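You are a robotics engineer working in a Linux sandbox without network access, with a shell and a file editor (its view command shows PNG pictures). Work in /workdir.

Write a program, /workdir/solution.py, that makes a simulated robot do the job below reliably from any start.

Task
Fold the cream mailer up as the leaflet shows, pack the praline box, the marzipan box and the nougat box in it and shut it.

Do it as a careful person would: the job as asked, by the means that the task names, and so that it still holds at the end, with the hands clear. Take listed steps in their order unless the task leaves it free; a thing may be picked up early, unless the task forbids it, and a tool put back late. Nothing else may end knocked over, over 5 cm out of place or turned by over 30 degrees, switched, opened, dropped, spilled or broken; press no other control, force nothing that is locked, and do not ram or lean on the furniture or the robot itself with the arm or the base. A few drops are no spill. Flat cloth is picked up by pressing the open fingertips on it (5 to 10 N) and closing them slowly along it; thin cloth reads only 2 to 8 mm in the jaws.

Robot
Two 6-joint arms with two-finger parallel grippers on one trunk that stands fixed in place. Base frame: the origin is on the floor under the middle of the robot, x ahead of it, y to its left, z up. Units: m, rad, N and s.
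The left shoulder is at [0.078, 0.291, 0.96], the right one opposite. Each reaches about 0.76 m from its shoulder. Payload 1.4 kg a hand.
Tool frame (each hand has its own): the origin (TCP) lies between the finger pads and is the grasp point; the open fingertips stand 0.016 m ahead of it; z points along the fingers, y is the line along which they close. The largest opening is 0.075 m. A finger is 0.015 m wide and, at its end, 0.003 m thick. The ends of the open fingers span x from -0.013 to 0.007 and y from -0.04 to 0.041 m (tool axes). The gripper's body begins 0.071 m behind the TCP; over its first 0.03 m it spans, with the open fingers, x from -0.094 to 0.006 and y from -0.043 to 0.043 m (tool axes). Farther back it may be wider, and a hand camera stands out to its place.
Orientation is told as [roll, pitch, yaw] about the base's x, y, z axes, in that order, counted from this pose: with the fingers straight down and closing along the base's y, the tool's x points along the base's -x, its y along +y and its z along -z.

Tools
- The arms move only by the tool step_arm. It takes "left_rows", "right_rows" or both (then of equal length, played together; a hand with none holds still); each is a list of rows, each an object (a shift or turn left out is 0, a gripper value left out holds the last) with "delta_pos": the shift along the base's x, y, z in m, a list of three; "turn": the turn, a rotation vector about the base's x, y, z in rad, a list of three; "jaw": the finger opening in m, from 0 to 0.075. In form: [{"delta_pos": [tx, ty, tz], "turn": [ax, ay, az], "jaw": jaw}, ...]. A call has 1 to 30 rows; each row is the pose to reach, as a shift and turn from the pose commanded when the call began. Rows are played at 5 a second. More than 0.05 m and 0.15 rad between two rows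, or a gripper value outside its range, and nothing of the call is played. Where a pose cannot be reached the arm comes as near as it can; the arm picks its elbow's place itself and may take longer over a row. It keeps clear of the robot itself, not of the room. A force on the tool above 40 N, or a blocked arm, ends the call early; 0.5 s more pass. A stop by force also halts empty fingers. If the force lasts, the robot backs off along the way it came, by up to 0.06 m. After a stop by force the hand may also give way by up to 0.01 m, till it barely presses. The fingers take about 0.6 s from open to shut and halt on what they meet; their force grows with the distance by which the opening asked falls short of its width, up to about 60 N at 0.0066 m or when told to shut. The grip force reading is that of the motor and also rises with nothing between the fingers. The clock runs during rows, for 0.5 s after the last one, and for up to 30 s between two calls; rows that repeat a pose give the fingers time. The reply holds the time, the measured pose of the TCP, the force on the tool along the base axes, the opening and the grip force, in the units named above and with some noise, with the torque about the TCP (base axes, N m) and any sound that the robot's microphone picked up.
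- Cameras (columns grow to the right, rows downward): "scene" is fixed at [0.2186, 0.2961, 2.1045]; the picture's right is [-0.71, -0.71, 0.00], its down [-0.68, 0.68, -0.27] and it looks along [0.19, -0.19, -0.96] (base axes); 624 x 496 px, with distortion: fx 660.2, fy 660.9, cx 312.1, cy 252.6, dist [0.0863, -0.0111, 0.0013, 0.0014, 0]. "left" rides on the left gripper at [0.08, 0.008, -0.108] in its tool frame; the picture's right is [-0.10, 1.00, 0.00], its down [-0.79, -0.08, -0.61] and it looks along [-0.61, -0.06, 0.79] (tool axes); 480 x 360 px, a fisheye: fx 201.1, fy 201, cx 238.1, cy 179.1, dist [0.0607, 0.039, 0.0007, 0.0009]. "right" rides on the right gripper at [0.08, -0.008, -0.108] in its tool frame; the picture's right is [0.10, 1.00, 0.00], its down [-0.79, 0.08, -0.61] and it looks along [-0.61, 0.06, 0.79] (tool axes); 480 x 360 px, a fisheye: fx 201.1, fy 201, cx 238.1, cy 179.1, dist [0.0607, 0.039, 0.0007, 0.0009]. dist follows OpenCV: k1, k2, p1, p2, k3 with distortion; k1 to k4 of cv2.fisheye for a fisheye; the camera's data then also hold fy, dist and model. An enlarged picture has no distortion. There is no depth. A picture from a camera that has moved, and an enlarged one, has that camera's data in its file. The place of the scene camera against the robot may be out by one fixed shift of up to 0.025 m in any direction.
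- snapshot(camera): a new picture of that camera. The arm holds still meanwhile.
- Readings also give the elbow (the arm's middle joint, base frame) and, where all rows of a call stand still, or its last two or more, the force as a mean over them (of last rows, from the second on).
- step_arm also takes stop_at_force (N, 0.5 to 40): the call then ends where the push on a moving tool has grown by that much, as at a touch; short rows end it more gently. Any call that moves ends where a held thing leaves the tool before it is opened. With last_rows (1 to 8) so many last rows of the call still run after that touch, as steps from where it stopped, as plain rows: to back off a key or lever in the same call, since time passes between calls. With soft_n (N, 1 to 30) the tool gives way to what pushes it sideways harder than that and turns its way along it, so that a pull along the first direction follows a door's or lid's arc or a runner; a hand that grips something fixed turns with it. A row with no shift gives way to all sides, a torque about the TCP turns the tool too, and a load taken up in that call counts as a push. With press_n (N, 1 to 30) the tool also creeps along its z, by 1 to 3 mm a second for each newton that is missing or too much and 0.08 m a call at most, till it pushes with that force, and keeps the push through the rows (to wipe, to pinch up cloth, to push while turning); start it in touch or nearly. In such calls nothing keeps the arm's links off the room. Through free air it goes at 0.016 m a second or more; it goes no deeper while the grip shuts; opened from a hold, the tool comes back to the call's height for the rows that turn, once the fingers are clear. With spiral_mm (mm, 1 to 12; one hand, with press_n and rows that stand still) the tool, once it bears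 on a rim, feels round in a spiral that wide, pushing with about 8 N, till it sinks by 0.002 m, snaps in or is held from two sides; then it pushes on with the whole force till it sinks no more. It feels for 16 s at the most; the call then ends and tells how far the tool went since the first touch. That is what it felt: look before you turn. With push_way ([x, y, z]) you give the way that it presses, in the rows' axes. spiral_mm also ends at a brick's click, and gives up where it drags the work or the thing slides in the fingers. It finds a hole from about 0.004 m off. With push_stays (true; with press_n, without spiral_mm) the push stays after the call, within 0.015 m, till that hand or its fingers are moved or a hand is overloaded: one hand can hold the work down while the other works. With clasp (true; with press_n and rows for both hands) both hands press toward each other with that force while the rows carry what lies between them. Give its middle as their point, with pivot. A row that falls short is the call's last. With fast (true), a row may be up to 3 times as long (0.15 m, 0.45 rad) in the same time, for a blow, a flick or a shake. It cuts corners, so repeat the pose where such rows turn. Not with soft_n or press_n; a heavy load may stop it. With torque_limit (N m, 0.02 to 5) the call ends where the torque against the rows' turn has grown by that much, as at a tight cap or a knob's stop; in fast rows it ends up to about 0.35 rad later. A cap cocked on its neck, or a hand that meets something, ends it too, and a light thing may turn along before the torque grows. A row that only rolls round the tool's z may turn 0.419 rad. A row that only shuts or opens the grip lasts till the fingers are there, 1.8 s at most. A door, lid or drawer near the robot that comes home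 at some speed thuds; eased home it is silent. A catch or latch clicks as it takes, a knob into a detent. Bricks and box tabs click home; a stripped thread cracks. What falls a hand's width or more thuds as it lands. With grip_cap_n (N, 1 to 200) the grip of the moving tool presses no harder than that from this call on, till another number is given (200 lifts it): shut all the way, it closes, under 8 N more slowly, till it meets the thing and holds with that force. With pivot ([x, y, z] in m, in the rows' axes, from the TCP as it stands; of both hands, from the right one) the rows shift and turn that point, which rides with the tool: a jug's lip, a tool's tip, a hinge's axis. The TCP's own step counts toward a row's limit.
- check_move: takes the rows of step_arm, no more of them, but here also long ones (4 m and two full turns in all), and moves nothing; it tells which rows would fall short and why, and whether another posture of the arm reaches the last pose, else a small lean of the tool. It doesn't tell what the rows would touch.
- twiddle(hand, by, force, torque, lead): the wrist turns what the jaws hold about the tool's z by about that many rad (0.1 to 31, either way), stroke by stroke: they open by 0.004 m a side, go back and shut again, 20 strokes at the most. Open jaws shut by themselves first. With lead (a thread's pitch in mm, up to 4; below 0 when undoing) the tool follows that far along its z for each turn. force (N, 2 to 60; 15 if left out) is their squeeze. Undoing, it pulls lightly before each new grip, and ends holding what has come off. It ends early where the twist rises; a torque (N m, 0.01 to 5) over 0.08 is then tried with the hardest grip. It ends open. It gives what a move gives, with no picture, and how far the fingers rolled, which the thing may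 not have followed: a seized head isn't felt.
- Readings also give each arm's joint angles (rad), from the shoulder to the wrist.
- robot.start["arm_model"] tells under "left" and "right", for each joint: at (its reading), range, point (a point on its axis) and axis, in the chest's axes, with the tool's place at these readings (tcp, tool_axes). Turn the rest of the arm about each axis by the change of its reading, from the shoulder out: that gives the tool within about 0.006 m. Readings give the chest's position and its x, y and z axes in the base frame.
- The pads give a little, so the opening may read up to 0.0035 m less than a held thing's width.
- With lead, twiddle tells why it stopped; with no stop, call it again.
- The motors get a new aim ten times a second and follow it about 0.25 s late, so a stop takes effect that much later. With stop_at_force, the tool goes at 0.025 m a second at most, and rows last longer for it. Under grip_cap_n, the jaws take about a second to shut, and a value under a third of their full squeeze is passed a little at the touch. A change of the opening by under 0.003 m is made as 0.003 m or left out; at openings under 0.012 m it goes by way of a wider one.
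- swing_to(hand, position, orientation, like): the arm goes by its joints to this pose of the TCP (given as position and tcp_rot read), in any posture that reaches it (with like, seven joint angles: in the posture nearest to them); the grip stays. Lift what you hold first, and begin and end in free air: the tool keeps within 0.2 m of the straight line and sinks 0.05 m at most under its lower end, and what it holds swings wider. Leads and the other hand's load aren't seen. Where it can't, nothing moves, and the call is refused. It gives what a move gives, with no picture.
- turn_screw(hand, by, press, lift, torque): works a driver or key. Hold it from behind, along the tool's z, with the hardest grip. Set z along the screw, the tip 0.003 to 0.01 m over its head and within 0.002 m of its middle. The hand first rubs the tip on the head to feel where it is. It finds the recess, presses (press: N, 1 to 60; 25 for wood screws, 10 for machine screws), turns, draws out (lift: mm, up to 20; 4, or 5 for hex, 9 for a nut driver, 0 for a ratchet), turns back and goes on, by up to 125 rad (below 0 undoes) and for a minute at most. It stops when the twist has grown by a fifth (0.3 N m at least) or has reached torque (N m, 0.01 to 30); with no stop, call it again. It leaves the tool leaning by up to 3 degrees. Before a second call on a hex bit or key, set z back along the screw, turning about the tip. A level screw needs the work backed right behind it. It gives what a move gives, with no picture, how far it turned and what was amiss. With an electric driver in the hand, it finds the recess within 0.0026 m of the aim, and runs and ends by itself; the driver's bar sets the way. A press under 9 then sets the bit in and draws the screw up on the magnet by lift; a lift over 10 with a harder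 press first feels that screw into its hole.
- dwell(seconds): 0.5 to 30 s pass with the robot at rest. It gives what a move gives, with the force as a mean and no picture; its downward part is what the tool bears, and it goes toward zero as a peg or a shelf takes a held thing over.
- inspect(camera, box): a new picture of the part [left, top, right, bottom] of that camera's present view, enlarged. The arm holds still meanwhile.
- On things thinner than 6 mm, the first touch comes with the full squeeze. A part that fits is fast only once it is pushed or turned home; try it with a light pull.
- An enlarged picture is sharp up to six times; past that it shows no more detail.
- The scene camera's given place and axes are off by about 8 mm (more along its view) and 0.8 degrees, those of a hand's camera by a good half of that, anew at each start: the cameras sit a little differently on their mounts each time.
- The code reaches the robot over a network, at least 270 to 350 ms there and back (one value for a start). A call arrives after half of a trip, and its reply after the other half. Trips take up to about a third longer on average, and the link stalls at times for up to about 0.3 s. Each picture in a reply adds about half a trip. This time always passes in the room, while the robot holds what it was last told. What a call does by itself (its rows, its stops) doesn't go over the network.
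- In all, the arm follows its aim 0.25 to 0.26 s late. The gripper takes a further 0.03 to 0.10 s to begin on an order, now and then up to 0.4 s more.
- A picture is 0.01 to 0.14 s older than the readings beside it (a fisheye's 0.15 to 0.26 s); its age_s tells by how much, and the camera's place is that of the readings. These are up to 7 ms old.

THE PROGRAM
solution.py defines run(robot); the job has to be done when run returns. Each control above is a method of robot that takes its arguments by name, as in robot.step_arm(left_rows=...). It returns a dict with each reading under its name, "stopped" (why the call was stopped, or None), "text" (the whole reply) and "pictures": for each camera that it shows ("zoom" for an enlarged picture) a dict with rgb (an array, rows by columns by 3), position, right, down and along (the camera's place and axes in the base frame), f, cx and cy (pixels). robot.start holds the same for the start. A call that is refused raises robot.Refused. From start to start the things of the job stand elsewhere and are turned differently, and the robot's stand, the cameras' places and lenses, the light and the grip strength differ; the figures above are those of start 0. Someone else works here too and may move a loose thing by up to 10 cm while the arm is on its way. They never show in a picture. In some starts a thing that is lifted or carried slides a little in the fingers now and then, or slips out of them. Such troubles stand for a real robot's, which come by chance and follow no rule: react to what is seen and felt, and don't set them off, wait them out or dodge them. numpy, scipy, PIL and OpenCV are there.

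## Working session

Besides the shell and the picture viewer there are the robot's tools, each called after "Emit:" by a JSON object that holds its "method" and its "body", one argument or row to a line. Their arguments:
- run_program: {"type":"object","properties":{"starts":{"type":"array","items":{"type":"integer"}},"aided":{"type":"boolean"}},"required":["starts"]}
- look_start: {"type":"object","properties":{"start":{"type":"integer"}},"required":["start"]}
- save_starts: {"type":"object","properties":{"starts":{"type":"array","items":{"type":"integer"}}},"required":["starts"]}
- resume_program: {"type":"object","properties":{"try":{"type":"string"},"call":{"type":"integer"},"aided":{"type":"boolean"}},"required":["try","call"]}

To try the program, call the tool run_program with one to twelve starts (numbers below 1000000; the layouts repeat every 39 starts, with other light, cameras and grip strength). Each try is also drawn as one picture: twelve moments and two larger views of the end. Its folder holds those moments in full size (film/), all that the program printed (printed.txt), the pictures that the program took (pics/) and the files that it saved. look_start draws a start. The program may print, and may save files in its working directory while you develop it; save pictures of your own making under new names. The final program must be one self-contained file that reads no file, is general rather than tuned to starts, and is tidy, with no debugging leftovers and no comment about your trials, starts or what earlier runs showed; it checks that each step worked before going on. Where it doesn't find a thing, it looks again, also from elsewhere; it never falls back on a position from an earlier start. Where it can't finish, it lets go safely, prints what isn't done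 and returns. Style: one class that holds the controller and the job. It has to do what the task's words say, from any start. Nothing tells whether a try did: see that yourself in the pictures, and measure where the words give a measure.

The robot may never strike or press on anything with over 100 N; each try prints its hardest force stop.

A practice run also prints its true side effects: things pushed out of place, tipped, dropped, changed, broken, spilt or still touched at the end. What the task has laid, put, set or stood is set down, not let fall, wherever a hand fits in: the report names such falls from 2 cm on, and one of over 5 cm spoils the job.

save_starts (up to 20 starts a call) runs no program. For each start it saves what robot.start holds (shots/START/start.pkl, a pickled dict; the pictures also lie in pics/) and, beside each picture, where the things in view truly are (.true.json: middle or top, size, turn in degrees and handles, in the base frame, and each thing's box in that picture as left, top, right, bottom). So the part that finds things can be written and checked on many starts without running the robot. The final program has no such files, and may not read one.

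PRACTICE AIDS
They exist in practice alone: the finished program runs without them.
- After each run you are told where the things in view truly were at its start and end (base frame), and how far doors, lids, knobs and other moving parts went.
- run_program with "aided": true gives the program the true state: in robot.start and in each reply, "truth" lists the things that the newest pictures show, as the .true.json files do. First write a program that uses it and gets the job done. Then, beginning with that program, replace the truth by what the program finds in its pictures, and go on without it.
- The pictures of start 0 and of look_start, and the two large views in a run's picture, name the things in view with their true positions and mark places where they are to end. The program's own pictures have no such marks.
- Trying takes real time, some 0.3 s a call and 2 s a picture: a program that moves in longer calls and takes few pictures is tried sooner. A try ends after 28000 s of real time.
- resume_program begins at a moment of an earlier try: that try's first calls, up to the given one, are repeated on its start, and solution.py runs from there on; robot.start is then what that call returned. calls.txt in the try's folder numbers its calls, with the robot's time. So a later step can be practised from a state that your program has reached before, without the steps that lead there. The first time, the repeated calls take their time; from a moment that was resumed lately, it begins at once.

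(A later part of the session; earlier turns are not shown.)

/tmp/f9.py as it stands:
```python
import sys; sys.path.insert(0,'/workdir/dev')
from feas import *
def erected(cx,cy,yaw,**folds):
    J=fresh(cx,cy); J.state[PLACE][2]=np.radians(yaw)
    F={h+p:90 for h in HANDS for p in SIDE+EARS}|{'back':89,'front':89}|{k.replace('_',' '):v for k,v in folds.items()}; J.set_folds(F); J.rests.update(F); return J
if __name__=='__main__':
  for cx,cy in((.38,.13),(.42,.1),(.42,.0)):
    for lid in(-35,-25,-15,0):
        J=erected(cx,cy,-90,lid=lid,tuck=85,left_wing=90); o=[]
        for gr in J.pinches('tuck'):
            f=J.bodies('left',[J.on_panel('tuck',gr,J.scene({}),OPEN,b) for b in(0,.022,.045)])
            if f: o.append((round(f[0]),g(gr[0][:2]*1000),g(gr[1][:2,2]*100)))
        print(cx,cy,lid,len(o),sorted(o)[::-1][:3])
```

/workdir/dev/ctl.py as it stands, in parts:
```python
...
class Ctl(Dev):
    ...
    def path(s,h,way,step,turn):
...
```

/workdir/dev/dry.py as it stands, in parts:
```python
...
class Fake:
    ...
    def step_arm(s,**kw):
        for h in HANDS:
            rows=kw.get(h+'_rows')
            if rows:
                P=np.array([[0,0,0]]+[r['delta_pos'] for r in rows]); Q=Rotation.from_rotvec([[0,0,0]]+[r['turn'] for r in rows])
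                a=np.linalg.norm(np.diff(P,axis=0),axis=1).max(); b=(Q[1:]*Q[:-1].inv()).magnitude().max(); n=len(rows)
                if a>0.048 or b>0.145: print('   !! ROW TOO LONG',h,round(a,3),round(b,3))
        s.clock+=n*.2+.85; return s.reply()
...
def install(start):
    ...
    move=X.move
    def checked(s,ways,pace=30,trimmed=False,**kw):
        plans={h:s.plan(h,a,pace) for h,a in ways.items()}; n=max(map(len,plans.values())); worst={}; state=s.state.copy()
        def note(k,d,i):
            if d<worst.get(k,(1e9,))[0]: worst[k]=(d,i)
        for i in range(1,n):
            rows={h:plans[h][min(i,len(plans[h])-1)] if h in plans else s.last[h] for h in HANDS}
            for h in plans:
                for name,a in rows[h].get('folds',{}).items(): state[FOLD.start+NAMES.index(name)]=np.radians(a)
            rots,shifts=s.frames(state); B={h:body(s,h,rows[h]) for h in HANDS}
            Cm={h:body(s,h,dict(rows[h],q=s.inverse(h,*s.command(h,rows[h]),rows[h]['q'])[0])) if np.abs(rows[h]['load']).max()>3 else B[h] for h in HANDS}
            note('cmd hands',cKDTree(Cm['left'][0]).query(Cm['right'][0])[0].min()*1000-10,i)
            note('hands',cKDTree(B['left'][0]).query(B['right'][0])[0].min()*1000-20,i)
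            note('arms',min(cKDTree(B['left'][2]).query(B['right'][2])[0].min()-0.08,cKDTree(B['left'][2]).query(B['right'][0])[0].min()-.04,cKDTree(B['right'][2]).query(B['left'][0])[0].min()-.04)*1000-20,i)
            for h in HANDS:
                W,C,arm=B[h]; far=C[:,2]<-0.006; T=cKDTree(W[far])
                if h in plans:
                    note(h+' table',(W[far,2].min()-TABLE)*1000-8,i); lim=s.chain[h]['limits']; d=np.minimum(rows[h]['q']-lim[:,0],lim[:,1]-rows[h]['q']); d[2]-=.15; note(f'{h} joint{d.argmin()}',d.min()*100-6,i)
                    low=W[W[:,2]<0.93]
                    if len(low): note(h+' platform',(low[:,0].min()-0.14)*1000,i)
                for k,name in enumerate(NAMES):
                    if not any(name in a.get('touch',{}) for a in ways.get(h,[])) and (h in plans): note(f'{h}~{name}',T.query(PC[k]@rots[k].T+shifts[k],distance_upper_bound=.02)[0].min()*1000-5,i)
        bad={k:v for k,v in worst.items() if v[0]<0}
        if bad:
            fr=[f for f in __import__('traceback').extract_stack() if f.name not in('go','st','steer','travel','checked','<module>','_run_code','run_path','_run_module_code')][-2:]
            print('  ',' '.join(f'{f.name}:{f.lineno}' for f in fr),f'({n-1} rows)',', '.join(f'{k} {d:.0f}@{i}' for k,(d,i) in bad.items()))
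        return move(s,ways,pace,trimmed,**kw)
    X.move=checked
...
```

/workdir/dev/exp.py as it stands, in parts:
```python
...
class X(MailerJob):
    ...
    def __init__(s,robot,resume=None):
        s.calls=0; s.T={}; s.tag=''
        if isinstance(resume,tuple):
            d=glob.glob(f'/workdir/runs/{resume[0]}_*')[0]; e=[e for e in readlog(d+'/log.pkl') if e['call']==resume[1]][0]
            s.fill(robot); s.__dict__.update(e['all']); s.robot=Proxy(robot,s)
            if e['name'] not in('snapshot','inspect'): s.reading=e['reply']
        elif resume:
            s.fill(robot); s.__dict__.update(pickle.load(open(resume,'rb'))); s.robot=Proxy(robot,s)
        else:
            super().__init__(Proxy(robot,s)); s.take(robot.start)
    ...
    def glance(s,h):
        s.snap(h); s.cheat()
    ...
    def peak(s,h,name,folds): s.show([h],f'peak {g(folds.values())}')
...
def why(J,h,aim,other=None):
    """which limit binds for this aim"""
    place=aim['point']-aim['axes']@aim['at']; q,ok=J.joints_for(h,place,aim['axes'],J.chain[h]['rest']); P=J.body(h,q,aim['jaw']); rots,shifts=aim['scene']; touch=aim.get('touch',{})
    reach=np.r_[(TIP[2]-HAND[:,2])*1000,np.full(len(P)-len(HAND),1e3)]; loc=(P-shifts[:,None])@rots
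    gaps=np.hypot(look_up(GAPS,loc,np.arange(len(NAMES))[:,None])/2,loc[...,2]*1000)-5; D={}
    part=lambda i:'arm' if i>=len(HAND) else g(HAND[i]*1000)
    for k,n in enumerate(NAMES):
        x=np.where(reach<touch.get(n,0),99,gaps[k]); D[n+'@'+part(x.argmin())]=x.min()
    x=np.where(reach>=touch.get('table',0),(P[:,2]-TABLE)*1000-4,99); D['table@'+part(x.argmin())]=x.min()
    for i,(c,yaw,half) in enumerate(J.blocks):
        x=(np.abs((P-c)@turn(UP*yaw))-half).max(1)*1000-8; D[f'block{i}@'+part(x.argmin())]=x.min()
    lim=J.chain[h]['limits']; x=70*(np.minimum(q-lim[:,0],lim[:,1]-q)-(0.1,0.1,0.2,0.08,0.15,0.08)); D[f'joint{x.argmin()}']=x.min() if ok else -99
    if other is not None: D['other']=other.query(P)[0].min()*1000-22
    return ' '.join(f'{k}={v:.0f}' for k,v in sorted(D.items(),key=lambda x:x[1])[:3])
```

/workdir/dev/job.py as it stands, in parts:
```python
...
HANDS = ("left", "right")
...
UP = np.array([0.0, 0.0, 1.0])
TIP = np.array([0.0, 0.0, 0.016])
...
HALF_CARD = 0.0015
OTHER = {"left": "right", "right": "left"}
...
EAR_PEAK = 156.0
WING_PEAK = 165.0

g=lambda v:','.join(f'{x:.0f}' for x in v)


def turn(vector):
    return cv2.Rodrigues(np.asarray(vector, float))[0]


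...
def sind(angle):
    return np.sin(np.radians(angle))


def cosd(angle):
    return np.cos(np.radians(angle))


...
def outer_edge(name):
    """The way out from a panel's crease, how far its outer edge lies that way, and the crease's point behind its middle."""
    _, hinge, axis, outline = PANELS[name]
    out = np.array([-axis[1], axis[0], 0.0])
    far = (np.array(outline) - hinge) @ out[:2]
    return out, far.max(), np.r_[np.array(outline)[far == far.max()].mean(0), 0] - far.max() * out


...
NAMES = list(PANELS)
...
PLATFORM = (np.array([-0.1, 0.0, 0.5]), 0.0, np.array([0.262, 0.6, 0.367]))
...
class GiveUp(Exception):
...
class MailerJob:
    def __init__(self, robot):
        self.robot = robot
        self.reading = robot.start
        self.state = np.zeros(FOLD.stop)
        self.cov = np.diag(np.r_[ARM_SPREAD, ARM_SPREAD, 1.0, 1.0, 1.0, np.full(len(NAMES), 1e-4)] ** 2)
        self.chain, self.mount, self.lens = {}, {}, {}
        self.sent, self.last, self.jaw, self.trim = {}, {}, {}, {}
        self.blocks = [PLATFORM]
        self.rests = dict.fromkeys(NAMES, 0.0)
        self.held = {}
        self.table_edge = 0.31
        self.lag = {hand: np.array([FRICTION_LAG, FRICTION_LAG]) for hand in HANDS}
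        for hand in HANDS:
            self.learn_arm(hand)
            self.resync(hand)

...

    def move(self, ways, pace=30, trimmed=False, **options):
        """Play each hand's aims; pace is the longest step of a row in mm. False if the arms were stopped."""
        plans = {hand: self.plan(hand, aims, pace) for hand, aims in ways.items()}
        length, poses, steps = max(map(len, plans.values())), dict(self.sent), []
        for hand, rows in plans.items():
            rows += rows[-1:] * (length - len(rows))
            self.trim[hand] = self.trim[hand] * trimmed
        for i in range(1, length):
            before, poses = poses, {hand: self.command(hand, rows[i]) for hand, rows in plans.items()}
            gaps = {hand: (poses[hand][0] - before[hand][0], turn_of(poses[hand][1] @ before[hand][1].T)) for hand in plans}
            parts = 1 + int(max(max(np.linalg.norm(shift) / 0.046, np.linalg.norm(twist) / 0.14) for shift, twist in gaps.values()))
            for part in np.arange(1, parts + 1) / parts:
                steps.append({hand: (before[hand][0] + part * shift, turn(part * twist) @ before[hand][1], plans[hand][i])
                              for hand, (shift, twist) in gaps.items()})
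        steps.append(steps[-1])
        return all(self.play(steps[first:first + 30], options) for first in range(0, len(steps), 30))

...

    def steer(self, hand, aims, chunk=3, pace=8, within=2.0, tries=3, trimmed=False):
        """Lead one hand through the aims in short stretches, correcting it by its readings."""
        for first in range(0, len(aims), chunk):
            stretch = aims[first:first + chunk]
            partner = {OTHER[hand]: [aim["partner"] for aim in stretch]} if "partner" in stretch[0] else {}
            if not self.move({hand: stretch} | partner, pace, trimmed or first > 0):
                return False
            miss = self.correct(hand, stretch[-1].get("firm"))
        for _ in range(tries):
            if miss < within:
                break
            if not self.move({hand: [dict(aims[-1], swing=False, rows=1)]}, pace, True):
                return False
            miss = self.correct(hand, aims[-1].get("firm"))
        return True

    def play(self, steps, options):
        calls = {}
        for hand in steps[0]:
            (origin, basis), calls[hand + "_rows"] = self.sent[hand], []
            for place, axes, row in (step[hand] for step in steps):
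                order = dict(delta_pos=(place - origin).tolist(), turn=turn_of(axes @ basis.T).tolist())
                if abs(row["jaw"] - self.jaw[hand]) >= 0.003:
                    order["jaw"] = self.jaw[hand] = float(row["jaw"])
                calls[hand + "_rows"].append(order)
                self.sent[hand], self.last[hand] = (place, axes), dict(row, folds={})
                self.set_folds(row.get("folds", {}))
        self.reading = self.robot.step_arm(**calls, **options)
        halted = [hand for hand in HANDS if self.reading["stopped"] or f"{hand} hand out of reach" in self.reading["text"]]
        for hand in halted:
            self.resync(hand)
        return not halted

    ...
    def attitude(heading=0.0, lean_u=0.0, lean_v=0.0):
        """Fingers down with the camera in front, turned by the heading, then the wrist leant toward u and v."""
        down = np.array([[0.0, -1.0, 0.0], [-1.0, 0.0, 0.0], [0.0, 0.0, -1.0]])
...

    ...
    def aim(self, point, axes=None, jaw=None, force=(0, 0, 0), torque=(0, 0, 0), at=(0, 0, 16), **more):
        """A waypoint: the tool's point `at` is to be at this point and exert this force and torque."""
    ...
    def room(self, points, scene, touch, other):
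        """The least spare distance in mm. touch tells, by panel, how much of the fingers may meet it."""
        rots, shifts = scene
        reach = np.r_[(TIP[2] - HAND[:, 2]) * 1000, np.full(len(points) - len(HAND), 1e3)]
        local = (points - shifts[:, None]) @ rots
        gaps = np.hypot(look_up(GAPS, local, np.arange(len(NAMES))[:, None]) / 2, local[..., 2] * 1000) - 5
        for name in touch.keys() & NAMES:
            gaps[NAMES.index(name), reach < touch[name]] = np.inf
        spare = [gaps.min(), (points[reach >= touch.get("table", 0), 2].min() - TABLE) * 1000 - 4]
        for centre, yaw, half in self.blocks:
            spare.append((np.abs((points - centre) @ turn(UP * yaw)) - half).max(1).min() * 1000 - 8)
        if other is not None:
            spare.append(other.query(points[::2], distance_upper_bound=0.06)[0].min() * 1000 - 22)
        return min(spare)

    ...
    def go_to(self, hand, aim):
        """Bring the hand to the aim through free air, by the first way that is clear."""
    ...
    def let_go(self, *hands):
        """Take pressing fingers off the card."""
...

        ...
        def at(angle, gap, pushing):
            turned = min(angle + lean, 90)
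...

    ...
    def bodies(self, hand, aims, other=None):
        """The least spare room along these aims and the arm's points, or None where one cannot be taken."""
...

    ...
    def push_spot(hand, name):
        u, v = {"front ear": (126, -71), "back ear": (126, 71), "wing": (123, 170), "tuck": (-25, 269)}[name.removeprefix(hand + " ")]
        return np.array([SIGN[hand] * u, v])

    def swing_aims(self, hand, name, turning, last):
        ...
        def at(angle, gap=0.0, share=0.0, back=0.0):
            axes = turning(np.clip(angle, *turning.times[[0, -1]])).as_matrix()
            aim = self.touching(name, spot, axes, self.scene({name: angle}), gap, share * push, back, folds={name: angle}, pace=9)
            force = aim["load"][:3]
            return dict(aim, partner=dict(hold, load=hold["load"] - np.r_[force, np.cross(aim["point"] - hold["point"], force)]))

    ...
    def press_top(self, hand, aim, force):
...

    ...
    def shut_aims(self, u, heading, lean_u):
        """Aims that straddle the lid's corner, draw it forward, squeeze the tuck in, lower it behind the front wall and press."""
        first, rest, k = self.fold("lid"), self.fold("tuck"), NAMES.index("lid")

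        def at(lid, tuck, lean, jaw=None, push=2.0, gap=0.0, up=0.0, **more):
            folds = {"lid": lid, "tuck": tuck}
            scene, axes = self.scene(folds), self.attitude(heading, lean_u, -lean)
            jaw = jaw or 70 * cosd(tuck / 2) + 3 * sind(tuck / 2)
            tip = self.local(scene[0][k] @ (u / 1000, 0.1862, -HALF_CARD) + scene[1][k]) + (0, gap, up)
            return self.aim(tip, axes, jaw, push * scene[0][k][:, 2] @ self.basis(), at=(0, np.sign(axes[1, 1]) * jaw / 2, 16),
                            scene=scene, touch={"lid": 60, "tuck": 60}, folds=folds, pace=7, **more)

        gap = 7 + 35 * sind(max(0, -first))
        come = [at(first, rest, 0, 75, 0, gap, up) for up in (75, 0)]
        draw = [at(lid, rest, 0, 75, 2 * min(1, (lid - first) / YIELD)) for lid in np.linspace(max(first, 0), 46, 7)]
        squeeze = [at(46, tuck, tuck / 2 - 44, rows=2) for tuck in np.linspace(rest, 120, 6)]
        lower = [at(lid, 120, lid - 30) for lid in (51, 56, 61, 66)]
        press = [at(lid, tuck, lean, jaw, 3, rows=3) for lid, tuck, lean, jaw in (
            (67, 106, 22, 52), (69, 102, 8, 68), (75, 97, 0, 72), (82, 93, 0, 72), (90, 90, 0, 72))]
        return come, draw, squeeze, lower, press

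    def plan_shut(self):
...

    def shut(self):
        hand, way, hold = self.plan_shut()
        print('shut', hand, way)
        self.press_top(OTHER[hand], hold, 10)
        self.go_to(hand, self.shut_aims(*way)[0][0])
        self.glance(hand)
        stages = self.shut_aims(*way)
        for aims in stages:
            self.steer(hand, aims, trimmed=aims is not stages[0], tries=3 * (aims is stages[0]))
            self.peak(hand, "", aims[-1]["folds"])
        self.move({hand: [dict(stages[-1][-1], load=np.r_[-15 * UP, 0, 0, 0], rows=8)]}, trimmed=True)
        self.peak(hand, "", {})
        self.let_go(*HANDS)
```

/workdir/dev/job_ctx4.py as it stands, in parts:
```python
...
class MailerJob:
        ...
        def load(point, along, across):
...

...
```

View /tmp/m.png

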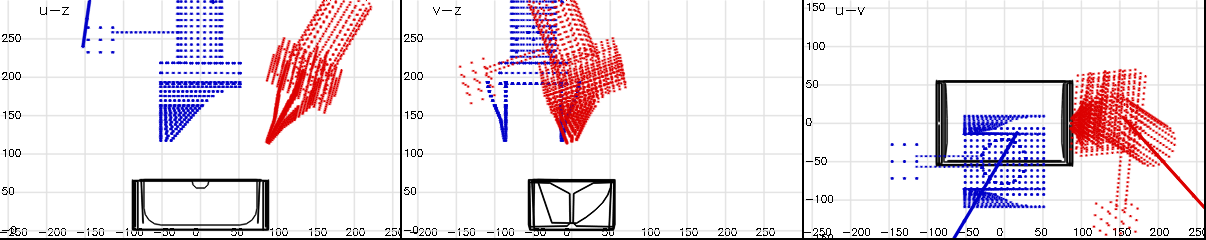

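Emit:
{"method": "resume_program", "body": {
  "try": "048_start12",
  "call": 294,
  "aided": true
}}

```text
start 12: the program ran to its end; ended at 1036 s after 94 calls; force stops 0; side effects: none; picture: runs/051_start12/film.png
truly, at the start (base frame, m): cream mailer middle [0.421, 0.167, 0.721], turned -84.0 degrees; praline box middle [0.623, -0.085, 0.739], turned -102.0 degrees; cream mailer inside top [0.425, 0.168, 0.723], turned -84.0 degrees; marzipan box middle [0.607, -0.161, 0.738], turned -102.0 degrees; nougat box middle [0.59, -0.237, 0.738], turned -102.0 degrees; cream mailer front wall middle [0.336, 0.158, 0.721], turned to 0.0 degrees (shut 90.0, open 0.0); cream mailer right front ear middle [0.348, 0.05, 0.721], turned to -0.0 degrees (shut 90.0, open 0.0); cream mailer right outer wall middle [0.433, 0.048, 0.721], turned to -0.0 degrees (shut 90.0, open 0.0); cream mailer left front ear middle [0.326, 0.267, 0.721], turned to -0.0 degrees (shut 90.0, open 0.0); cream mailer right wall top middle [0.437, 0.013, 0.721], turned to 0.0 degrees (shut 90.0, open 0.0); cream mailer right inner wall middle [0.441, -0.021, 0.721], turned to 0.0 degrees (shut 90.0, open 0.0); cream mailer left outer wall middle [0.408, 0.287, 0.721], turned to -0.0 degrees (shut 90.0, open 0.0); cream mailer back wall middle [0.506, 0.176, 0.721], turned to -0.0 degrees (shut 90.0, open 0.0); cream mailer right back ear middle [0.516, 0.068, 0.721], turned to 0.0 degrees (shut 90.0, open 0.0); cream mailer left wall top middle [0.405, 0.321, 0.721], turned to 0.0 degrees (shut 90.0, open 0.0); cream mailer left back ear middle [0.493, 0.284, 0.721], turned to 0.0 degrees (shut 90.0, open 0.0)
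truly, at the end (base frame, m): cream mailer middle [0.364, 0.116, 0.721], turned -71.0 degrees; praline box middle [0.623, -0.085, 0.739], turned -102.0 degrees; marzipan box middle [0.607, -0.161, 0.738], turned -102.0 degrees; nougat box middle [0.59, -0.237, 0.738], turned -102.0 degrees; cream mailer left wall top middle [0.337, 0.197, 0.785], turned to 81.6 degrees (shut 90.0, open 0.0); cream mailer right wall top middle [0.392, 0.035, 0.784], turned to 92.7 degrees (shut 90.0, open 0.0); cream mailer left outer wall middle [0.336, 0.2, 0.753], turned to 89.6 degrees (shut 90.0, open 0.0); cream mailer right outer wall middle [0.393, 0.032, 0.753], turned to 89.6 degrees (shut 90.0, open 0.0); cream mailer left inner wall middle [0.338, 0.193, 0.755], turned to 97.7 degrees (shut 90.0, open 0.0); cream mailer right inner wall middle [0.39, 0.039, 0.753], turned to 86.7 degrees (shut 90.0, open 0.0); cream mailer right lid wing middle [0.389, 0.047, 0.759], turned to 99.8 degrees (shut 90.0, open 0.0); cream mailer lid middle [0.365, 0.116, 0.782], turned to 91.3 degrees (shut 90.0, open 0.0); cream mailer front wall middle [0.313, 0.099, 0.753], turned to 89.4 degrees (shut 90.0, open 0.0); cream mailer back wall middle [0.415, 0.133, 0.753], turned to 91.0 degrees (shut 90.0, open 0.0); cream mailer tuck flap middle [0.316, 0.1, 0.752], turned to 88.2 degrees (shut 90.0, open 0.0); treats board middle [0.607, -0.161, 0.725], turned -102.0 degrees
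truly, parts that move: cream mailer front wall turns from 90 (shut) to 0 (open) degrees: 0 at the start, 0 to 89.5 on the way, 89.4 at the end; cream mailer right front ear turns from 90 (shut) to 0 (open) degrees: -0 at the start, -0 to 89.5 on the way, 89.5 at the end; cream mailer right outer wall turns from 90 (shut) to 0 (open) degrees: -0 at the start, -0 to 90.4 on the way, 89.6 at the end; cream mailer left front ear turns from 90 (shut) to 0 (open) degrees: -0 at the start, -0 to 89.5 on the way, 89.5 at the end; cream mailer right wall top turns from 90 (shut) to 0 (open) degrees: 0 at the start, 0 to 92.8 on the way, 92.7 at the end; cream mailer right inner wall turns from 90 (shut) to 0 (open) degrees: 0 at the start, 0 to 86.7 on the way, 86.7 at the end; cream mailer left outer wall turns from 90 (shut) to 0 (open) degrees: -0 at the start, -0 to 89.6 on the way, 89.6 at the end; cream mailer back wall turns from 90 (shut) to 0 (open) degrees: -0 at the start, -0 to 91.2 on the way, 91 at the end
=87 LOW=90 BW=91 RBE=90? LWT=82 LBE=90? LIW=98 L=4 LLW=164 RLW=2 TF=74
#330 look 894s 391,115,-84 FW=90 RFE=90? ROW=90 LFE=90? RWT=93 RIW=87 LOW=90 BW=91? RBE=90? LWT=82 LBE=90? LIW=98 L=-9 LLW=89 RLW=2 TF=74
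[tuck call 330]
[-43.8 260.2   0. ] [ 0.1 -1.   0. ]
right wing ['91,-0,41/-20,-87', '91,-0,41/-20,-87', '78,-18,60/-39,-89', '73,-53,43/-55,-83']
#345 peak 78 935s r=94,21,128 e=1,3,4 r=1 F=-3.0,0.2,-0.4 w=0   | 392,115,-84 FW=90? RFE=90? ROW=90 LFE=90? RWT=93 RIW=87 LOW=90? BW=91 RBE=90? LWT=82 LBE=90 LIW=98 L=-8 LLW=89 RLW=76 TF=74
#350 peak 165 944s r=35,44,118 e=1,-1,-2 r=0 F=-4.5,3.9,-1.5 w=0   | 392,115,-84 FW=90 RFE=90? ROW=90 LFE=90? RWT=93 RIW=87 LOW=90? BW=90 RBE=90? LWT=82 LBE=90? LIW=98 L=-8 LLW=89 RLW=172 TF=73
#360 look 970s 392,115,-83 FW=90 RFE=90? ROW=90 LFE=90? RWT=93 RIW=87 LOW=90 BW=90? RBE=90? LWT=82 LBE=90? LIW=98 L=-8 LLW=89 RLW=100 TF=73
[rw call 360]
shut left (-45, -90, 0)
top [ 49.  -32.6  80.8] [-0.1 -0.9 -0.3] 0.0
#366 peak  984s r=91,-3,66 e=3,-3,-1 r=1 F=0.1,0.7,-9.0 w=0   | 392,115,-83 FW=90 RFE=90? ROW=90 LFE=90? RWT=93 RIW=87 LOW=90 BW=90 RBE=90? LWT=82 LBE=90? LIW=98? L=-8 LLW=89 RLW=100 TF=73
#373 peak -8,73 1000s l=-45,77,132 e=-0,0,-1 r=0 F=0.2,0.3,-0.6 w=75   | 392,115,-83 FW=90 RFE=90? ROW=90 LFE=90? RWT=93 RIW=87 LOW=90? BW=90 RBE=90? LWT=82 LBE=90? LIW=98 L=-8 LLW=89 RLW=100 TF=73
#376 peak 46,73 1007s l=-45,16,123 e=-0,11,9 r=3 F=1.1,-2.3,-6.3 w=75   | 392,115,-83 FW=90 RFE=90? ROW=90 LFE=90? RWT=93 RIW=87 LOW=90 BW=91? RBE=90? LWT=82 LBE=90? LIW=98 L=31 LLW=89 RLW=100 TF=73
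#378 peak 46,120 1012s l=-44,5,111 e=1,0,-2 r=2 F=1.5,-5.5,-4.0 w=55   | 380,113,-78 FW=90? RFE=90? ROW=90 LFE=90? RWT=93 RIW=87 LOW=90 BW=91 RBE=90? LWT=82 LBE=90? LIW=98 L=23 LLW=89 RLW=100 TF=116
#380 peak 66,120 1016s l=-43,-8,97 e=2,1,4 r=1 F=0.9,-1.3,-8.5 w=55   | 380,114,-79 FW=90 RFE=90? ROW=90 LFE=90? RWT=93 RIW=87 LOW=90 BW=91? RBE=90? LWT=82 LBE=90? LIW=98 L=43 LLW=89 RLW=100 TF=116
#382 peak 90,90 1022s l=-46,-34,66 e=-1,-18,0 r=4 F=-0.8,1.9,-6.3 w=72   | 358,114,-70 FW=89 RFE=90? ROW=90 LFE=90? RWT=93 RIW=87 LOW=90 BW=91? RBE=90? LWT=82 LBE=90? LIW=98 L=92 LLW=89 RLW=100 TF=89
#383 peak  1025s l=-47,-27,64 e=-2,-12,-2 r=2 F=-1.4,3.9,-21.1 w=72   | 364,116,-71 FW=89 RFE=90? ROW=90 LFE=90? RWT=93 RIW=87 LOW=90 BW=91? RBE=90? LWT=82 LBE=90? LIW=98 L=92 LLW=89 RLW=100 TF=89
#388 look 1035s 364,116,-71 FW=89 RFE=90? ROW=90 LFE=90? RWT=93 RIW=87 LOW=90 BW=91 RBE=90? LWT=82 LBE=90? LIW=98 L=91 LLW=89 RLW=100 TF=88?
[shut call 388]
```

View /workdir/runs/051_start12/film.png

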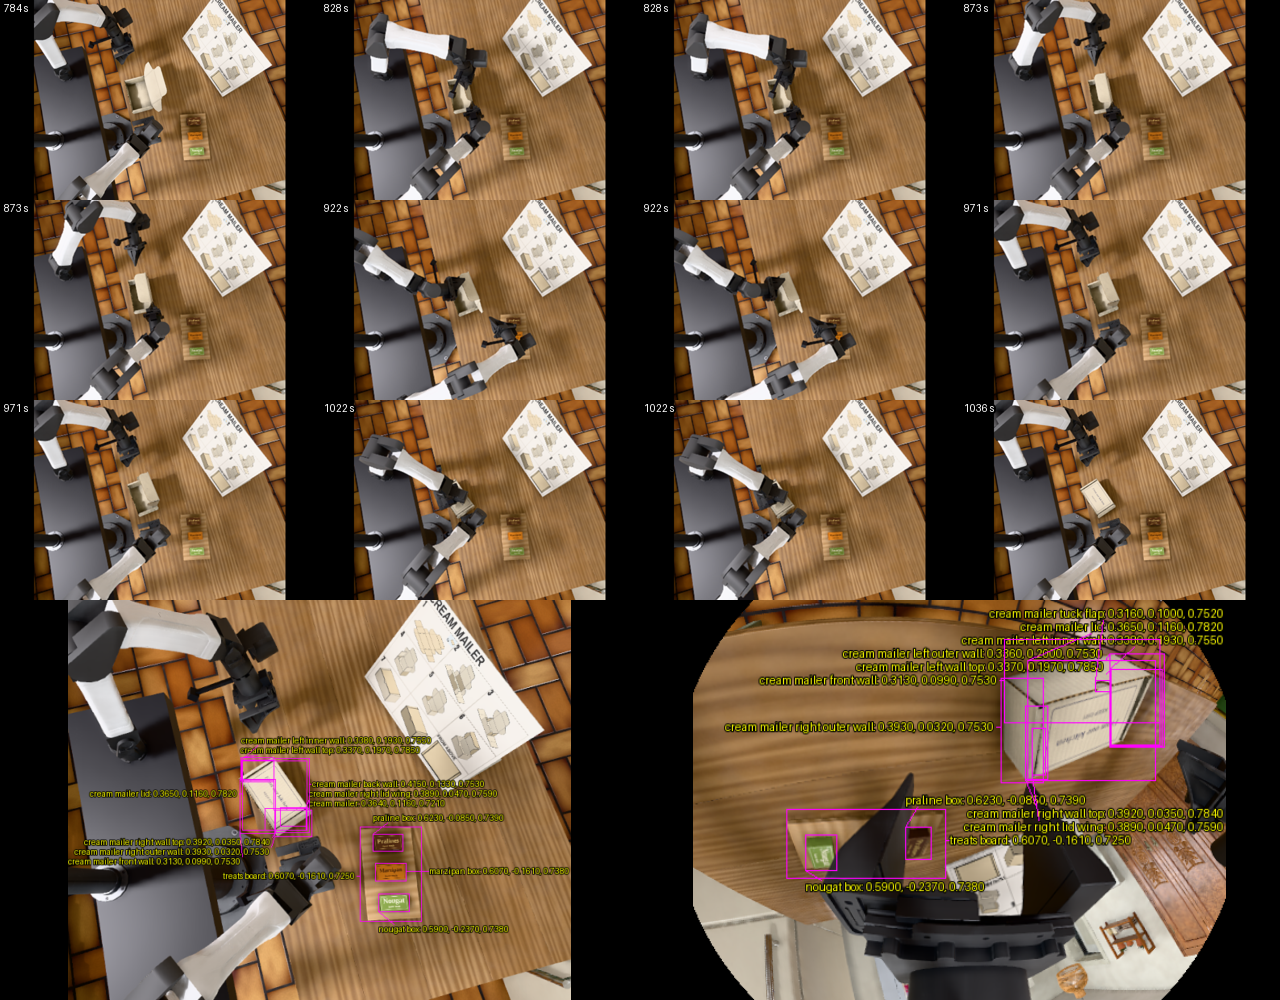

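```bash
cd /workdir; cut -c1-250 runs/051_start12/printed.txt | head -12 | sed 's/FW=.*LIW=98//'; python3 dev/log.py 051 373 383 | sed 's/FW=.*LIW=98//'
```

```text
[ 68. 169.   0.] [-1.  -0.2 -0. ]
tuck ['-47,-0,88/76,-50', '-0,-0,100/87,-50', '-0,0,100/87,-50', '-0,-41,91/87,-46']
#307 peak 73 830s l=27,2,183 e=2,3,2 r=1 F=-0.6,-3.2,-2.4 w=0   | 382,128,-91  L=5 RLW=2 TF=69
#312 peak 157 839s l=21,17,116 e=-4,-8,-8 r=2 F=-0.0,2.9,5.2 w=0   | 386,128,-93  L=4 TF=150
left wing ['-64,-0,77/66,-50', '-79,-0,62/53,-50', '-79,-0,62/53,-50', '-76,-35,54/62,-17']
#318 peak 72 860s l=-97,4,111 e=-0,-3,-2 r=1 F=2.5,0.4,-1.1 w=0   | 386,126,-92  L=4 LLW=70 RLW=4 TF=74
#320 peak 155 865s l=-37,27,117 e=-0,1,1 r=1 F=0.9,1.2,-0.4 w=0   | 388,126,-93  L=4 LLW=156 RLW=2 TF=74
#321 peak 165 866s l=-33,33,116 e=0,-1,-1 r=0 F=1.2,2.9,0.3 w=0   | 388,126,-94  L=4 LLW=164 RLW=2 TF=74
#330 look 894s 391,115,-84  L=-9 LLW=89 RLW=2 TF=74
[tuck call 330]
[-43.8 260.2   0. ] [ 0.1 -1.   0. ]
right wing ['91,-0,41/-20,-87', '91,-0,41/-20,-87', '78,-18,60/-39,-89', '73,-53,43/-55,-83']
373  l=-45,77,132 aim=-45,76,133 F=[ 0.2  0.3 -0.3] w=75 r=90,-3,66 aim=88,-0,67 F=[ -2.9   1.8 -12.5] w=0 392,115,-83  L=-8 LLW=89 RLW=100 TF=73
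374  l=-46,35,132 aim=-45,36,132 F=[ 0.8 -2.3  2.2] w=75 r=90,-3,66 aim=88,-0,67 F=[ -2.9   1.8 -12.5] w=0 392,115,-83  L=13 LLW=89 RLW=100 TF=73
375  l=-45,19,124 aim=-45,11,119 F=[ 1.1 -2.8  0.2] w=75 r=90,-3,66 aim=88,-0,67 F=[ -2.9   1.8 -12.5] w=0 392,115,-83  L=29 LLW=89 RLW=100 TF=73
376  l=-45,16,123 aim=-45,5,113 F=[ 1.5 -3.5 -3. ] w=75 r=90,-3,66 aim=88,-0,67 F=[ -2.9   1.8 -12.5] w=0 392,115,-83  L=31 LLW=89 RLW=100 TF=73
377  l=-45,21,117 aim=-45,5,113 F=[ 2.1 -6.4 -1.9] w=55 r=91,-2,66 aim=88,-0,67 F=[ -2.8   1.6 -12.3] w=0 380,113,-78  L=12 LLW=89 RLW=100 TF=116
378  l=-44,5,111 aim=-45,5,113 F=[ 1.7 -7.7 -0.2] w=55 r=91,-2,66 aim=88,-0,67 F=[ -2.8   1.6 -12.3] w=0 380,113,-78  L=23 LLW=89 RLW=100 TF=116
379  l=-43,-6,102 aim=-45,-6,99 F=[ 0.9 -5.4 -5.4] w=55 r=90,-2,66 aim=88,-0,67 F=[ -2.8   1.6 -12.2] w=0 380,114,-79  L=38 LLW=89 RLW=100 TF=116
380  l=-43,-8,97 aim=-45,-9,94 F=[ 0.4 -3.2 -8.5] w=55 r=90,-2,66 aim=88,-0,67 F=[ -2.7   1.6 -12.1] w=0 380,114,-79  L=43 LLW=89 RLW=100 TF=116
381  l=-46,-36,70 aim=-45,-13,84 F=[ 0.2 -2.5 -4. ] w=73 r=113,-25,29 aim=88,-0,67 F=[-0.8  0.  -2.2] w=0 358,114,-70  L=86 LLW=89 RLW=100 TF=94
382  l=-46,-34,66 aim=-45,-15,66 F=[-0.5  1.7 -8.5] w=72 r=113,-25,28 aim=88,-0,67 F=[-0.8  0.  -2.2] w=0 358,114,-70  L=92 LLW=89 RLW=100 TF=89
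383  l=-47,-27,64 aim=-45,-15,66 F=[ -1.    3.6 -21.6] w=72 r=113,-26,28 aim=88,-0,67 F=[-0.8  0.1 -2.1] w=0 364,116,-71  L=92 LLW=89 RLW=100 TF=89
```

```bash
cd /workdir; python3 - <<'E'
p='/workdir/dev/job.py'; s=open(p).read()
def rep(a,b,n=1):
    global s
    assert s.count(a)>=1,a
    s=s.replace(a,b) if n==0 else s.replace(a,b,n)
rep("WING_PEAK = 165.0\n",'''WING_PEAK = 165.0
HOOK = 28.0
TREATS = {"praline box": (0.020, 0.037, 0.0095), "marzipan box": (0.020, 0.038, 0.0085), "nougat box": (0.019, 0.036, 0.0085)}
GENTLE = 10.0
''')
rep("self.blocks = [PLATFORM]",'self.blocks = {"platform": PLATFORM}')
rep('''        for centre, yaw, half in self.blocks:
            spare.append((np.abs((points - centre) @ turn(UP * yaw)) - half).max(1).min() * 1000 - 8)
''','''        low = points[:, 2].min() - 0.02
        for name, (centre, yaw, half) in self.blocks.items():
            if centre[2] + half[2] > low:
                near = points[reach >= touch.get(name, 0)]
                spare.append((np.abs((near - centre) @ turn(UP * yaw)) - half).max(1).min() * 1000 - (3 if name in TREATS else 8))
''')
rep("        for centre, yaw, half in self.blocks:\n            near = (points - centre[:2]","        for centre, yaw, half in self.blocks.values():\n            near = (points - centre[:2]")
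rep('''    def steer(self, hand, aims, chunk=3, pace=8, within=2.0, tries=3, trimmed=False):''','''    def steer(self, hand, aims, chunk=3, pace=8, within=2.0, tries=3, trimmed=False, cap=200):''')
rep("partner, pace, trimmed or first > 0):","partner, pace, trimmed or first > 0, cap):")
rep("rows=1)]}, pace, True):","rows=1)]}, pace, True, cap):")
rep("def move(self, ways, pace=30, trimmed=False, **options):","def move(self, ways, pace=30, trimmed=False, cap=200):")
rep("self.play(steps[first:first + 30], options)","self.play(steps[first:first + 30], cap)")
rep("def play(self, steps, options):","def play(self, steps, cap):")
rep("self.robot.step_arm(**calls, **options)","self.robot.step_arm(**calls, grip_cap_n=GENTLE if self.carried else cap)")
rep("        self.held = {}\n","        self.held, self.carried = {}, None\n")
rep('''            force = aim["load"][:3]
            return dict(aim, partner=''','''            force, outward = aim["load"][:3], aim["scene"][0][NAMES.index(name)] @ outer_edge(name)[0]
            return dict(aim, firm=outward if share else None, partner=''')
rep('"tuck": (-25, 269)','"tuck": (-25, 265)')
rep("jaw = jaw or 70 * cosd(tuck / 2)","jaw = jaw or 2 * HOOK * cosd(tuck / 2)")
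rep("(u / 1000, 0.1862, -HALF_CARD)","(u / 1000, 0.2212 - HOOK / 1000, -HALF_CARD)")
rep("gap = 7 + 35 * sind","gap = 7 + HOOK * sind")
rep("for up in (75, 0)]","for up in (70, 0)]")
rep("np.linspace(rest, 120, 6)]","np.linspace(rest, 122, 6)]")
rep("lower = [at(lid, 120, lid - 30) for","lower = [at(lid, 122, lid - 29, push=3) for")
rep("(67, 106, 22, 52), (69, 102, 8, 68)","(67, 106, 26, 42), (69, 102, 12, 62)")
a=s.index("    def shut(self):")
s=s[:a]+'''    def shut(self):
        hand, way, hold = self.plan_shut()
        print('shut', hand, way)
        self.press_top(OTHER[hand], hold, 9)
        self.go_to(hand, self.shut_aims(*way)[0][0])
        self.glance(hand)
        come, draw, squeeze, lower, press = self.shut_aims(*way)
        self.steer(hand, come)
        self.steer(hand, draw, trimmed=True, within=3)
        self.peak(hand, "", draw[-1]["folds"])
        self.move({hand: squeeze + [dict(squeeze[-1], rows=4)]}, trimmed=True, cap=12)
        self.peak(hand, "", squeeze[-1]["folds"])
        self.let_go(OTHER[hand])
        self.steer(hand, lower, 4, trimmed=True, tries=1, within=4, cap=12)
        self.peak(hand, "", lower[-1]["folds"])
        self.move({hand: press[:2]}, trimmed=True)
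        self.peak(hand, "", press[1]["folds"])
        self.move({hand: press[2:] + [dict(press[-1], load=np.r_[-12 * UP, 0, 0, 0], rows=8)]})
        self.peak(hand, "", {})
        self.let_go(hand)

    # ---- packing ----

    def pick_aims(self, name, way):
        """Aims that bring the open fingers down on both long sides of a treat box."""
        (centre, yaw, half), (twist, pitch, roll, shift) = self.blocks[name], way
        frame = turn(UP * (yaw + np.radians(twist)))
        axes = frame @ self.attitude(0, roll, -pitch)
        point = centre + frame @ (0, shift / 1000, 0.009 - half[2])
        jaw = 2 * half[0] * abs(cosd(twist)) + 0.03 * abs(sind(twist)) + 0.019
        return [dict(point=point + 0.7 * back * (UP - 0.5 * axes[:, 2]), axes=axes, at=TIP, jaw=min(jaw, 0.075), scene=self.scene({}),
                     touch={name: 50, "board": 14}) for back in (0.07, 0.03, 0)]

    def place_aims(self, name, u, pitch, shift, lean):
        """Aims that set a carried treat box down on the mailer's floor, and that take the fingers out again."""
        width, axes, scene = 2000 * TREATS[name][0], self.attitude(0, lean, -pitch), self.scene({})
        spot, touch = np.array([u, 4.0 + shift, 12.5 + width / 2 * abs(sind(lean))]), {"floor": 14}
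        way_in = [self.aim(spot + (height * sind(lean) / 2, -0.08 * height, height), axes, width, scene=scene, touch=touch) for height in (95, 55, 20, 0)]
        return way_in, [dict(aim, jaw=width / 1000 + 0.005) for aim in way_in[::-1]]

    def plan_pick(self, name):
        """The hand and the grip for a treat box, as square to it as the arm's reach allows."""
        ways = sorted(product(HANDS, (0, 180), (0, 12, -12, 24, -24, 36, -36), (27, 20, 34, 41), (0, 8, -8, 16, -16, 24, -24), (0, 12)),
                      key=lambda way: abs(way[2]) / 8 + abs(way[3] - 27) / 7 + abs(way[4]) / 5 + way[5] / 6 + 6 * (way[0] == "left"))
        for hand, flip, twist, pitch, roll, shift in ways:
            way = (flip + twist, pitch, roll, shift)
            if (pitch < 40 or shift) and self.bodies(hand, self.pick_aims(name, way)[::-1]):
                return hand, way
        raise GiveUp(f"no hand can take the {name}")

    def plan_place(self, hand, name, u, pitch, shift):
        leans = {lean: self.bodies(hand, self.place_aims(name, u, pitch, shift, lean)[1]) for lean in range(-18, 19, 3)}
        leans = {lean: min(found[0], 5) - abs(lean) / 4 for lean, found in leans.items() if found}
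        if not leans:
            raise GiveUp(f"the {hand} hand cannot set the {name} down in the mailer")
        return max(leans, key=leans.get)

    def pack_treat(self, name, u):
        hand, way = self.plan_pick(name)
        lean = self.plan_place(hand, name, u, way[1], way[3])
        print(name, hand, way, lean)
        self.go_to(hand, self.pick_aims(name, way)[0])
        self.glance(hand)
        over, near, on = self.pick_aims(name, way)
        self.steer(hand, [near, on], 1, within=1.5)
        self.carried = name
        self.move({hand: [dict(on, jaw=0.0, rows=8)]}, trimmed=True)
        self.peak(hand, "", {})
        del self.blocks[name]
        self.move({hand: [dict(near, jaw=0.0), dict(over, jaw=0.0)]}, 12)
        way_in, way_out = self.place_aims(name, u, way[1], way[3], lean)
        way_in = [dict(aim, jaw=0.0) for aim in way_in]
        self.go_to(hand, way_in[0])
        self.glance(hand)
        self.steer(hand, way_in[1:3], 1, within=1.5)
        self.steer(hand, way_in[3:], trimmed=True, tries=0)
        self.peak(hand, "", {})
        self.carried = None
        self.move({hand: [dict(way_out[0], rows=4)] + way_out[1:]}, 10, True)
'''
open(p,'w').write(s)
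p='/workdir/dev/exp.py'; s=open(p).read()
rep("for i,(c,yaw,half) in enumerate(J.blocks):\n        x=(np.abs((P-c)@turn(UP*yaw))-half).max(1)*1000-8; D[f'block{i}@'","for i,(c,yaw,half) in J.blocks.items():\n        x=np.where(reach<touch.get(i,0),99,(np.abs((P-c)@turn(UP*yaw))-half).max(1)*1000-8); D[f'{i}@'")
rep("            if e['name'] not in('snapshot','inspect'): s.reading=e['reply']\n","            if e['name'] not in('snapshot','inspect'): s.reading=e['reply']\n            if isinstance(s.blocks,list): s.blocks={'platform':PLATFORM,'leaflet':s.blocks[-1]}; true_blocks(s,s.T)\n")
s+='''
def true_blocks(J,T):
    for n in TREATS:
        t=T[n]; J.blocks[n]=(np.array(t['centre']),np.radians(t['yaw']),np.array(TREATS[n]))
    t=T['marzipan box']; J.blocks['board']=(np.r_[t['centre'][:2],.725],np.radians(t['yaw']),np.array([.12,.07,.005]))
'''
open(p,'w').write(s)
p='/workdir/dev/dry.py'; s=open(p).read()
rep("def checked(s,ways,pace=30,trimmed=False,**kw):","def checked(s,ways,pace=30,trimmed=False,cap=200):")
rep("return move(s,ways,pace,trimmed,**kw)","return move(s,ways,pace,trimmed,cap)")
open(p,'w').write(s)
E
cat > /tmp/f10.py <<'E'
import sys; sys.path.insert(0,'/workdir/dev'); sys.path.insert(0,'/tmp')
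from f9 import *
import time
L=pickle.load(open('/workdir/dev/layouts.pkl','rb'))
for s in range(39):
    J=erected(.38,.2,-90,lid=-31); true_blocks(J,L[s]); o=''; t=time.time()
    for n in TREATS:
        c,yaw,_=J.blocks[n]; d=c[:2]-(.06,-.3); rel=(np.degrees(yaw+np.pi/2-np.arctan2(d[1],d[0]))+90)%180-90
        try: h,w=J.plan_pick(n); r=h[0]+g(w)
        except GiveUp: r='NONE'
        o+=f' | {np.hypot(*d):.2f} {rel:4.0f} {r:16}'
    print(f'{s:2}',o,f'{time.time()-t:.0f}s')
E
python3 /tmp/f10.py
```

```text
 0  | 0.41  -64 r180,27,0,0      | 0.48  -68 r180,27,0,0      | 0.56  -71 r180,34,0,0      0s
 1  | 0.41   66 r180,27,0,0      | 0.34   60 r180,27,0,0      | 0.27   52 r180,27,0,0      0s
 2  | 0.40    9 r0,27,0,0        | 0.42   19 r0,27,0,0        | 0.45   29 r0,27,0,0        0s
 3  | 0.31   30 r180,27,0,0      | 0.28   16 r180,27,0,0      | 0.27   -1 r204,27,0,0      0s
 4  | 0.32  -29 r180,27,0,0      | 0.36  -40 r180,27,0,0      | 0.42  -48 r180,27,0,0      0s
 5  | 0.30   27 r180,27,0,0      | 0.28   12 r180,27,0,0      | 0.27   -4 r204,27,0,0      0s
 6  | 0.60   33 r180,27,0,0      | 0.56   27 r180,27,0,0      | 0.53   19 r180,27,0,0      0s
 7  | 0.48  -67 r0,27,0,0        | 0.41  -63 r0,27,0,0        | 0.34  -57 r0,27,0,0        0s
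 8  | 0.53  -77 r0,27,0,0        | 0.45  -75 r0,27,0,0        | 0.38  -72 r0,27,0,0        0s
 9  | 0.35   50 r180,27,0,0      | 0.30   41 r180,27,0,0      | 0.25   27 r180,20,0,0      0s
10  | 0.36   36 r0,27,0,0        | 0.41   45 r0,27,0,0        | 0.47   51 r0,27,0,0        0s
11  | 0.36   54 r0,27,0,0        | 0.43   60 r0,27,0,0        | 0.50   65 r0,27,0,0        0s
12  | 0.60  -33 r0,34,0,0        | 0.56  -26 r0,27,0,0        | 0.53  -19 r0,27,0,0        0s
13  | 0.30  -28 r180,27,0,0      | 0.34  -40 r180,27,0,0      | 0.40  -48 r180,27,0,0      0s
14  | 0.46  -84 r0,27,0,0        | 0.38  -83 r0,27,0,0        | 0.30  -81 r0,27,0,0        0s
15  | 0.54  -76 r12,27,0,0       | 0.46  -74 r0,27,0,0        | 0.39  -70 r0,27,0,0        0s
16  | 0.48   38 r0,27,0,0        | 0.53   44 r0,27,0,0        | 0.59   50 r0,34,0,0        0s
17  | 0.41    6 r180,27,0,0      | 0.41   -5 r180,27,0,0      | 0.43  -15 r180,27,0,0      0s
18  | 0.34  -27 r180,27,0,0      | 0.38  -38 r180,27,0,0      | 0.44  -46 r180,27,0,0      0s
19  | 0.50   30 r180,27,0,0      | 0.47   22 r180,27,0,0      | 0.44   13 r180,27,0,0      0s
20  | 0.42   16 r180,27,0,0      | 0.41    5 r180,27,0,0      | 0.41   -6 r180,27,0,0      0s
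21  | 0.50   33 r180,27,0,0      | 0.46   25 r180,27,0,0      | 0.43   15 r180,27,0,0      0s
22  | 0.46  -36 r0,27,0,0        | 0.42  -28 r0,27,0,0        | 0.39  -17 r0,27,0,0        0s
23  | 0.33   53 r0,27,0,0        | 0.39   60 r0,27,0,0        | 0.46   65 r0,27,0,0        0s
24  | 0.52  -72 r0,27,0,0        | 0.45  -69 r0,27,0,0        | 0.38  -65 r0,27,0,0        0s
25  | 0.39   10 r0,27,0,0        | 0.41   21 r0,27,0,0        | 0.44   30 r0,27,0,0        0s
26  | 0.43  -87 r0,27,0,0        | 0.35  -86 r0,27,0,0        | 0.27  -85 r0,27,0,0        0s
27  | 0.36   61 r0,27,0,0        | 0.43   66 r0,27,0,0        | 0.50   70 r0,27,0,0        0s
28  | 0.42   70 r180,27,0,0      | 0.35   66 r180,27,0,0      | 0.28   59 r180,27,0,0      0s
29  | 0.60   59 r180,27,-8,0     | 0.53   55 r180,27,0,0      | 0.47   50 r180,27,0,0      0s
30  | 0.39   61 r0,27,0,0        | 0.46   66 r0,27,0,0        | 0.53   69 r0,27,0,0        0s
31  | 0.48   34 r180,27,0,0      | 0.44   26 r180,27,0,0      | 0.41   16 r180,27,0,0      0s
32  | 0.43   45 r0,27,0,0        | 0.49   51 r0,27,0,0        | 0.55   56 r0,27,0,0        0s
33  | 0.41   20 r0,27,0,0        | 0.44   29 r0,27,0,0        | 0.48   37 r0,27,0,0        0s
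34  | 0.42    4 r180,27,0,0      | 0.43   -7 r180,27,0,0      | 0.44  -17 r180,27,0,0      0s
35  | 0.40   14 r0,27,0,0        | 0.42   24 r0,27,0,0        | 0.46   33 r0,27,0,0        0s
36  | 0.39   81 r0,27,0,0        | 0.47   83 r0,27,0,0        | 0.55   84 r-12,27,0,0      0s
37  | 0.29   56 r0,27,0,0        | 0.36   63 r0,27,0,0        | 0.43   68 r0,27,0,0        0s
38  | 0.51  -58 r0,27,0,0        | 0.44  -52 r0,27,0,0        | 0.38  -45 r0,27,0,0        0s
```

```bash
cd /workdir; cat > /tmp/f11.py <<'E'
import sys; sys.path.insert(0,'/workdir/dev'); sys.path.insert(0,'/tmp')
from f9 import *
for yaw in(-90,-75,-60):
  for cx in(.32,.36,.40):
    o=f'{yaw} {cx}'
    for cy in(.0,.06,.12,.18,.24):
        J=erected(cx,cy,yaw,lid=-31); o+=' |'
        for pitch in(27,34):
            o+=' '
            for u in(-42,0,42):
                try: o+=f"{J.plan_place('right','praline box',u,pitch,0):3}"
                except GiveUp: o+='  x'
    print(o)
J=erected(.374,.134,-90,lid=-31)
for u,lean in((-42,9),(0,0),(42,-9)): print([why(J,'right',a) for a in J.place_aims('praline box',u,27,0,lean)[1][:2]])
E
python3 /tmp/f11.py
```

```text
-90 0.32 |   x  x  x   x  x  x |   x  x  x   x  x  x |   x  x  x   x  x  x |   x  x  x   x  x  x |   x  x  x   x  x  x
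-90 0.36 |  12  0-12  12  0-12 |  12  0-12  12  0-12 |  12  0-12  12  0-12 |  12  3  x  12  0 -9 |   x 15  x   x 12  x
-90 0.4 |  12  0-12  12  0-12 |  12  0-12  12  0-12 |  12  0-12  12  0-12 |  15  6  x  12  3  x |   x 18  x   x 15  x
-75 0.32 |   x 18  x   x  x  x |   x 18  x   x  x  x |   x 18  x   x  x  x |   x 18  x   x  x  x |   x 18  x   x  x  x
-75 0.36 |  12  0-12  12  0-12 |  12  0-12  12  0-12 |  12  0-12  12  0-12 |  12  0 -9  12  0-12 |   x 12  x  15  6  x
-75 0.4 |  12  0-12  12  0-12 |  12  0-12  12  0-12 |  12  0-12  12  0-12 |  12  3  x  12  0-12 |   x 18  x   x 12  x
-60 0.32 |  18  6-12   x 12 -9 |  18  6-12   x 12 -9 |  18  6-12   x 12 -9 |  18  6-12   x 12 -9 |  18  6  x   x 12 -9
-60 0.36 |  12  0-12  12  0-12 |  12  0-12  12  0-12 |  12  0-12  12  0-12 |  12  0-12  12  0-12 |   x 12  x  12  0  x
-60 0.4 |  12  0-12  12  0-12 |  12  0-12  12  0-12 |  12  0-12  12  0-12 |  12  0 -9  12  0-12 |   x  x  x  18  9  x
['left top@6,19,-42=4 left inner@6,19,-42=4 table@6,-2,16=5', 'left top@6,8,-15=10 left inner@6,12,-23=10 left front ear@6,8,-15=15']
['table@6,2,16=6 front@6,46,-60=18 floor@6,5,-1=18', 'front@6,19,-42=25 table@6,2,16=26 back@-34,-8,-15=33']
['right top@6,-19,-42=4 right inner@6,-19,-42=4 table@6,2,16=5', 'right top@6,-8,-15=10 right inner@6,-12,-23=10 right front ear@6,-8,-15=15']
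```

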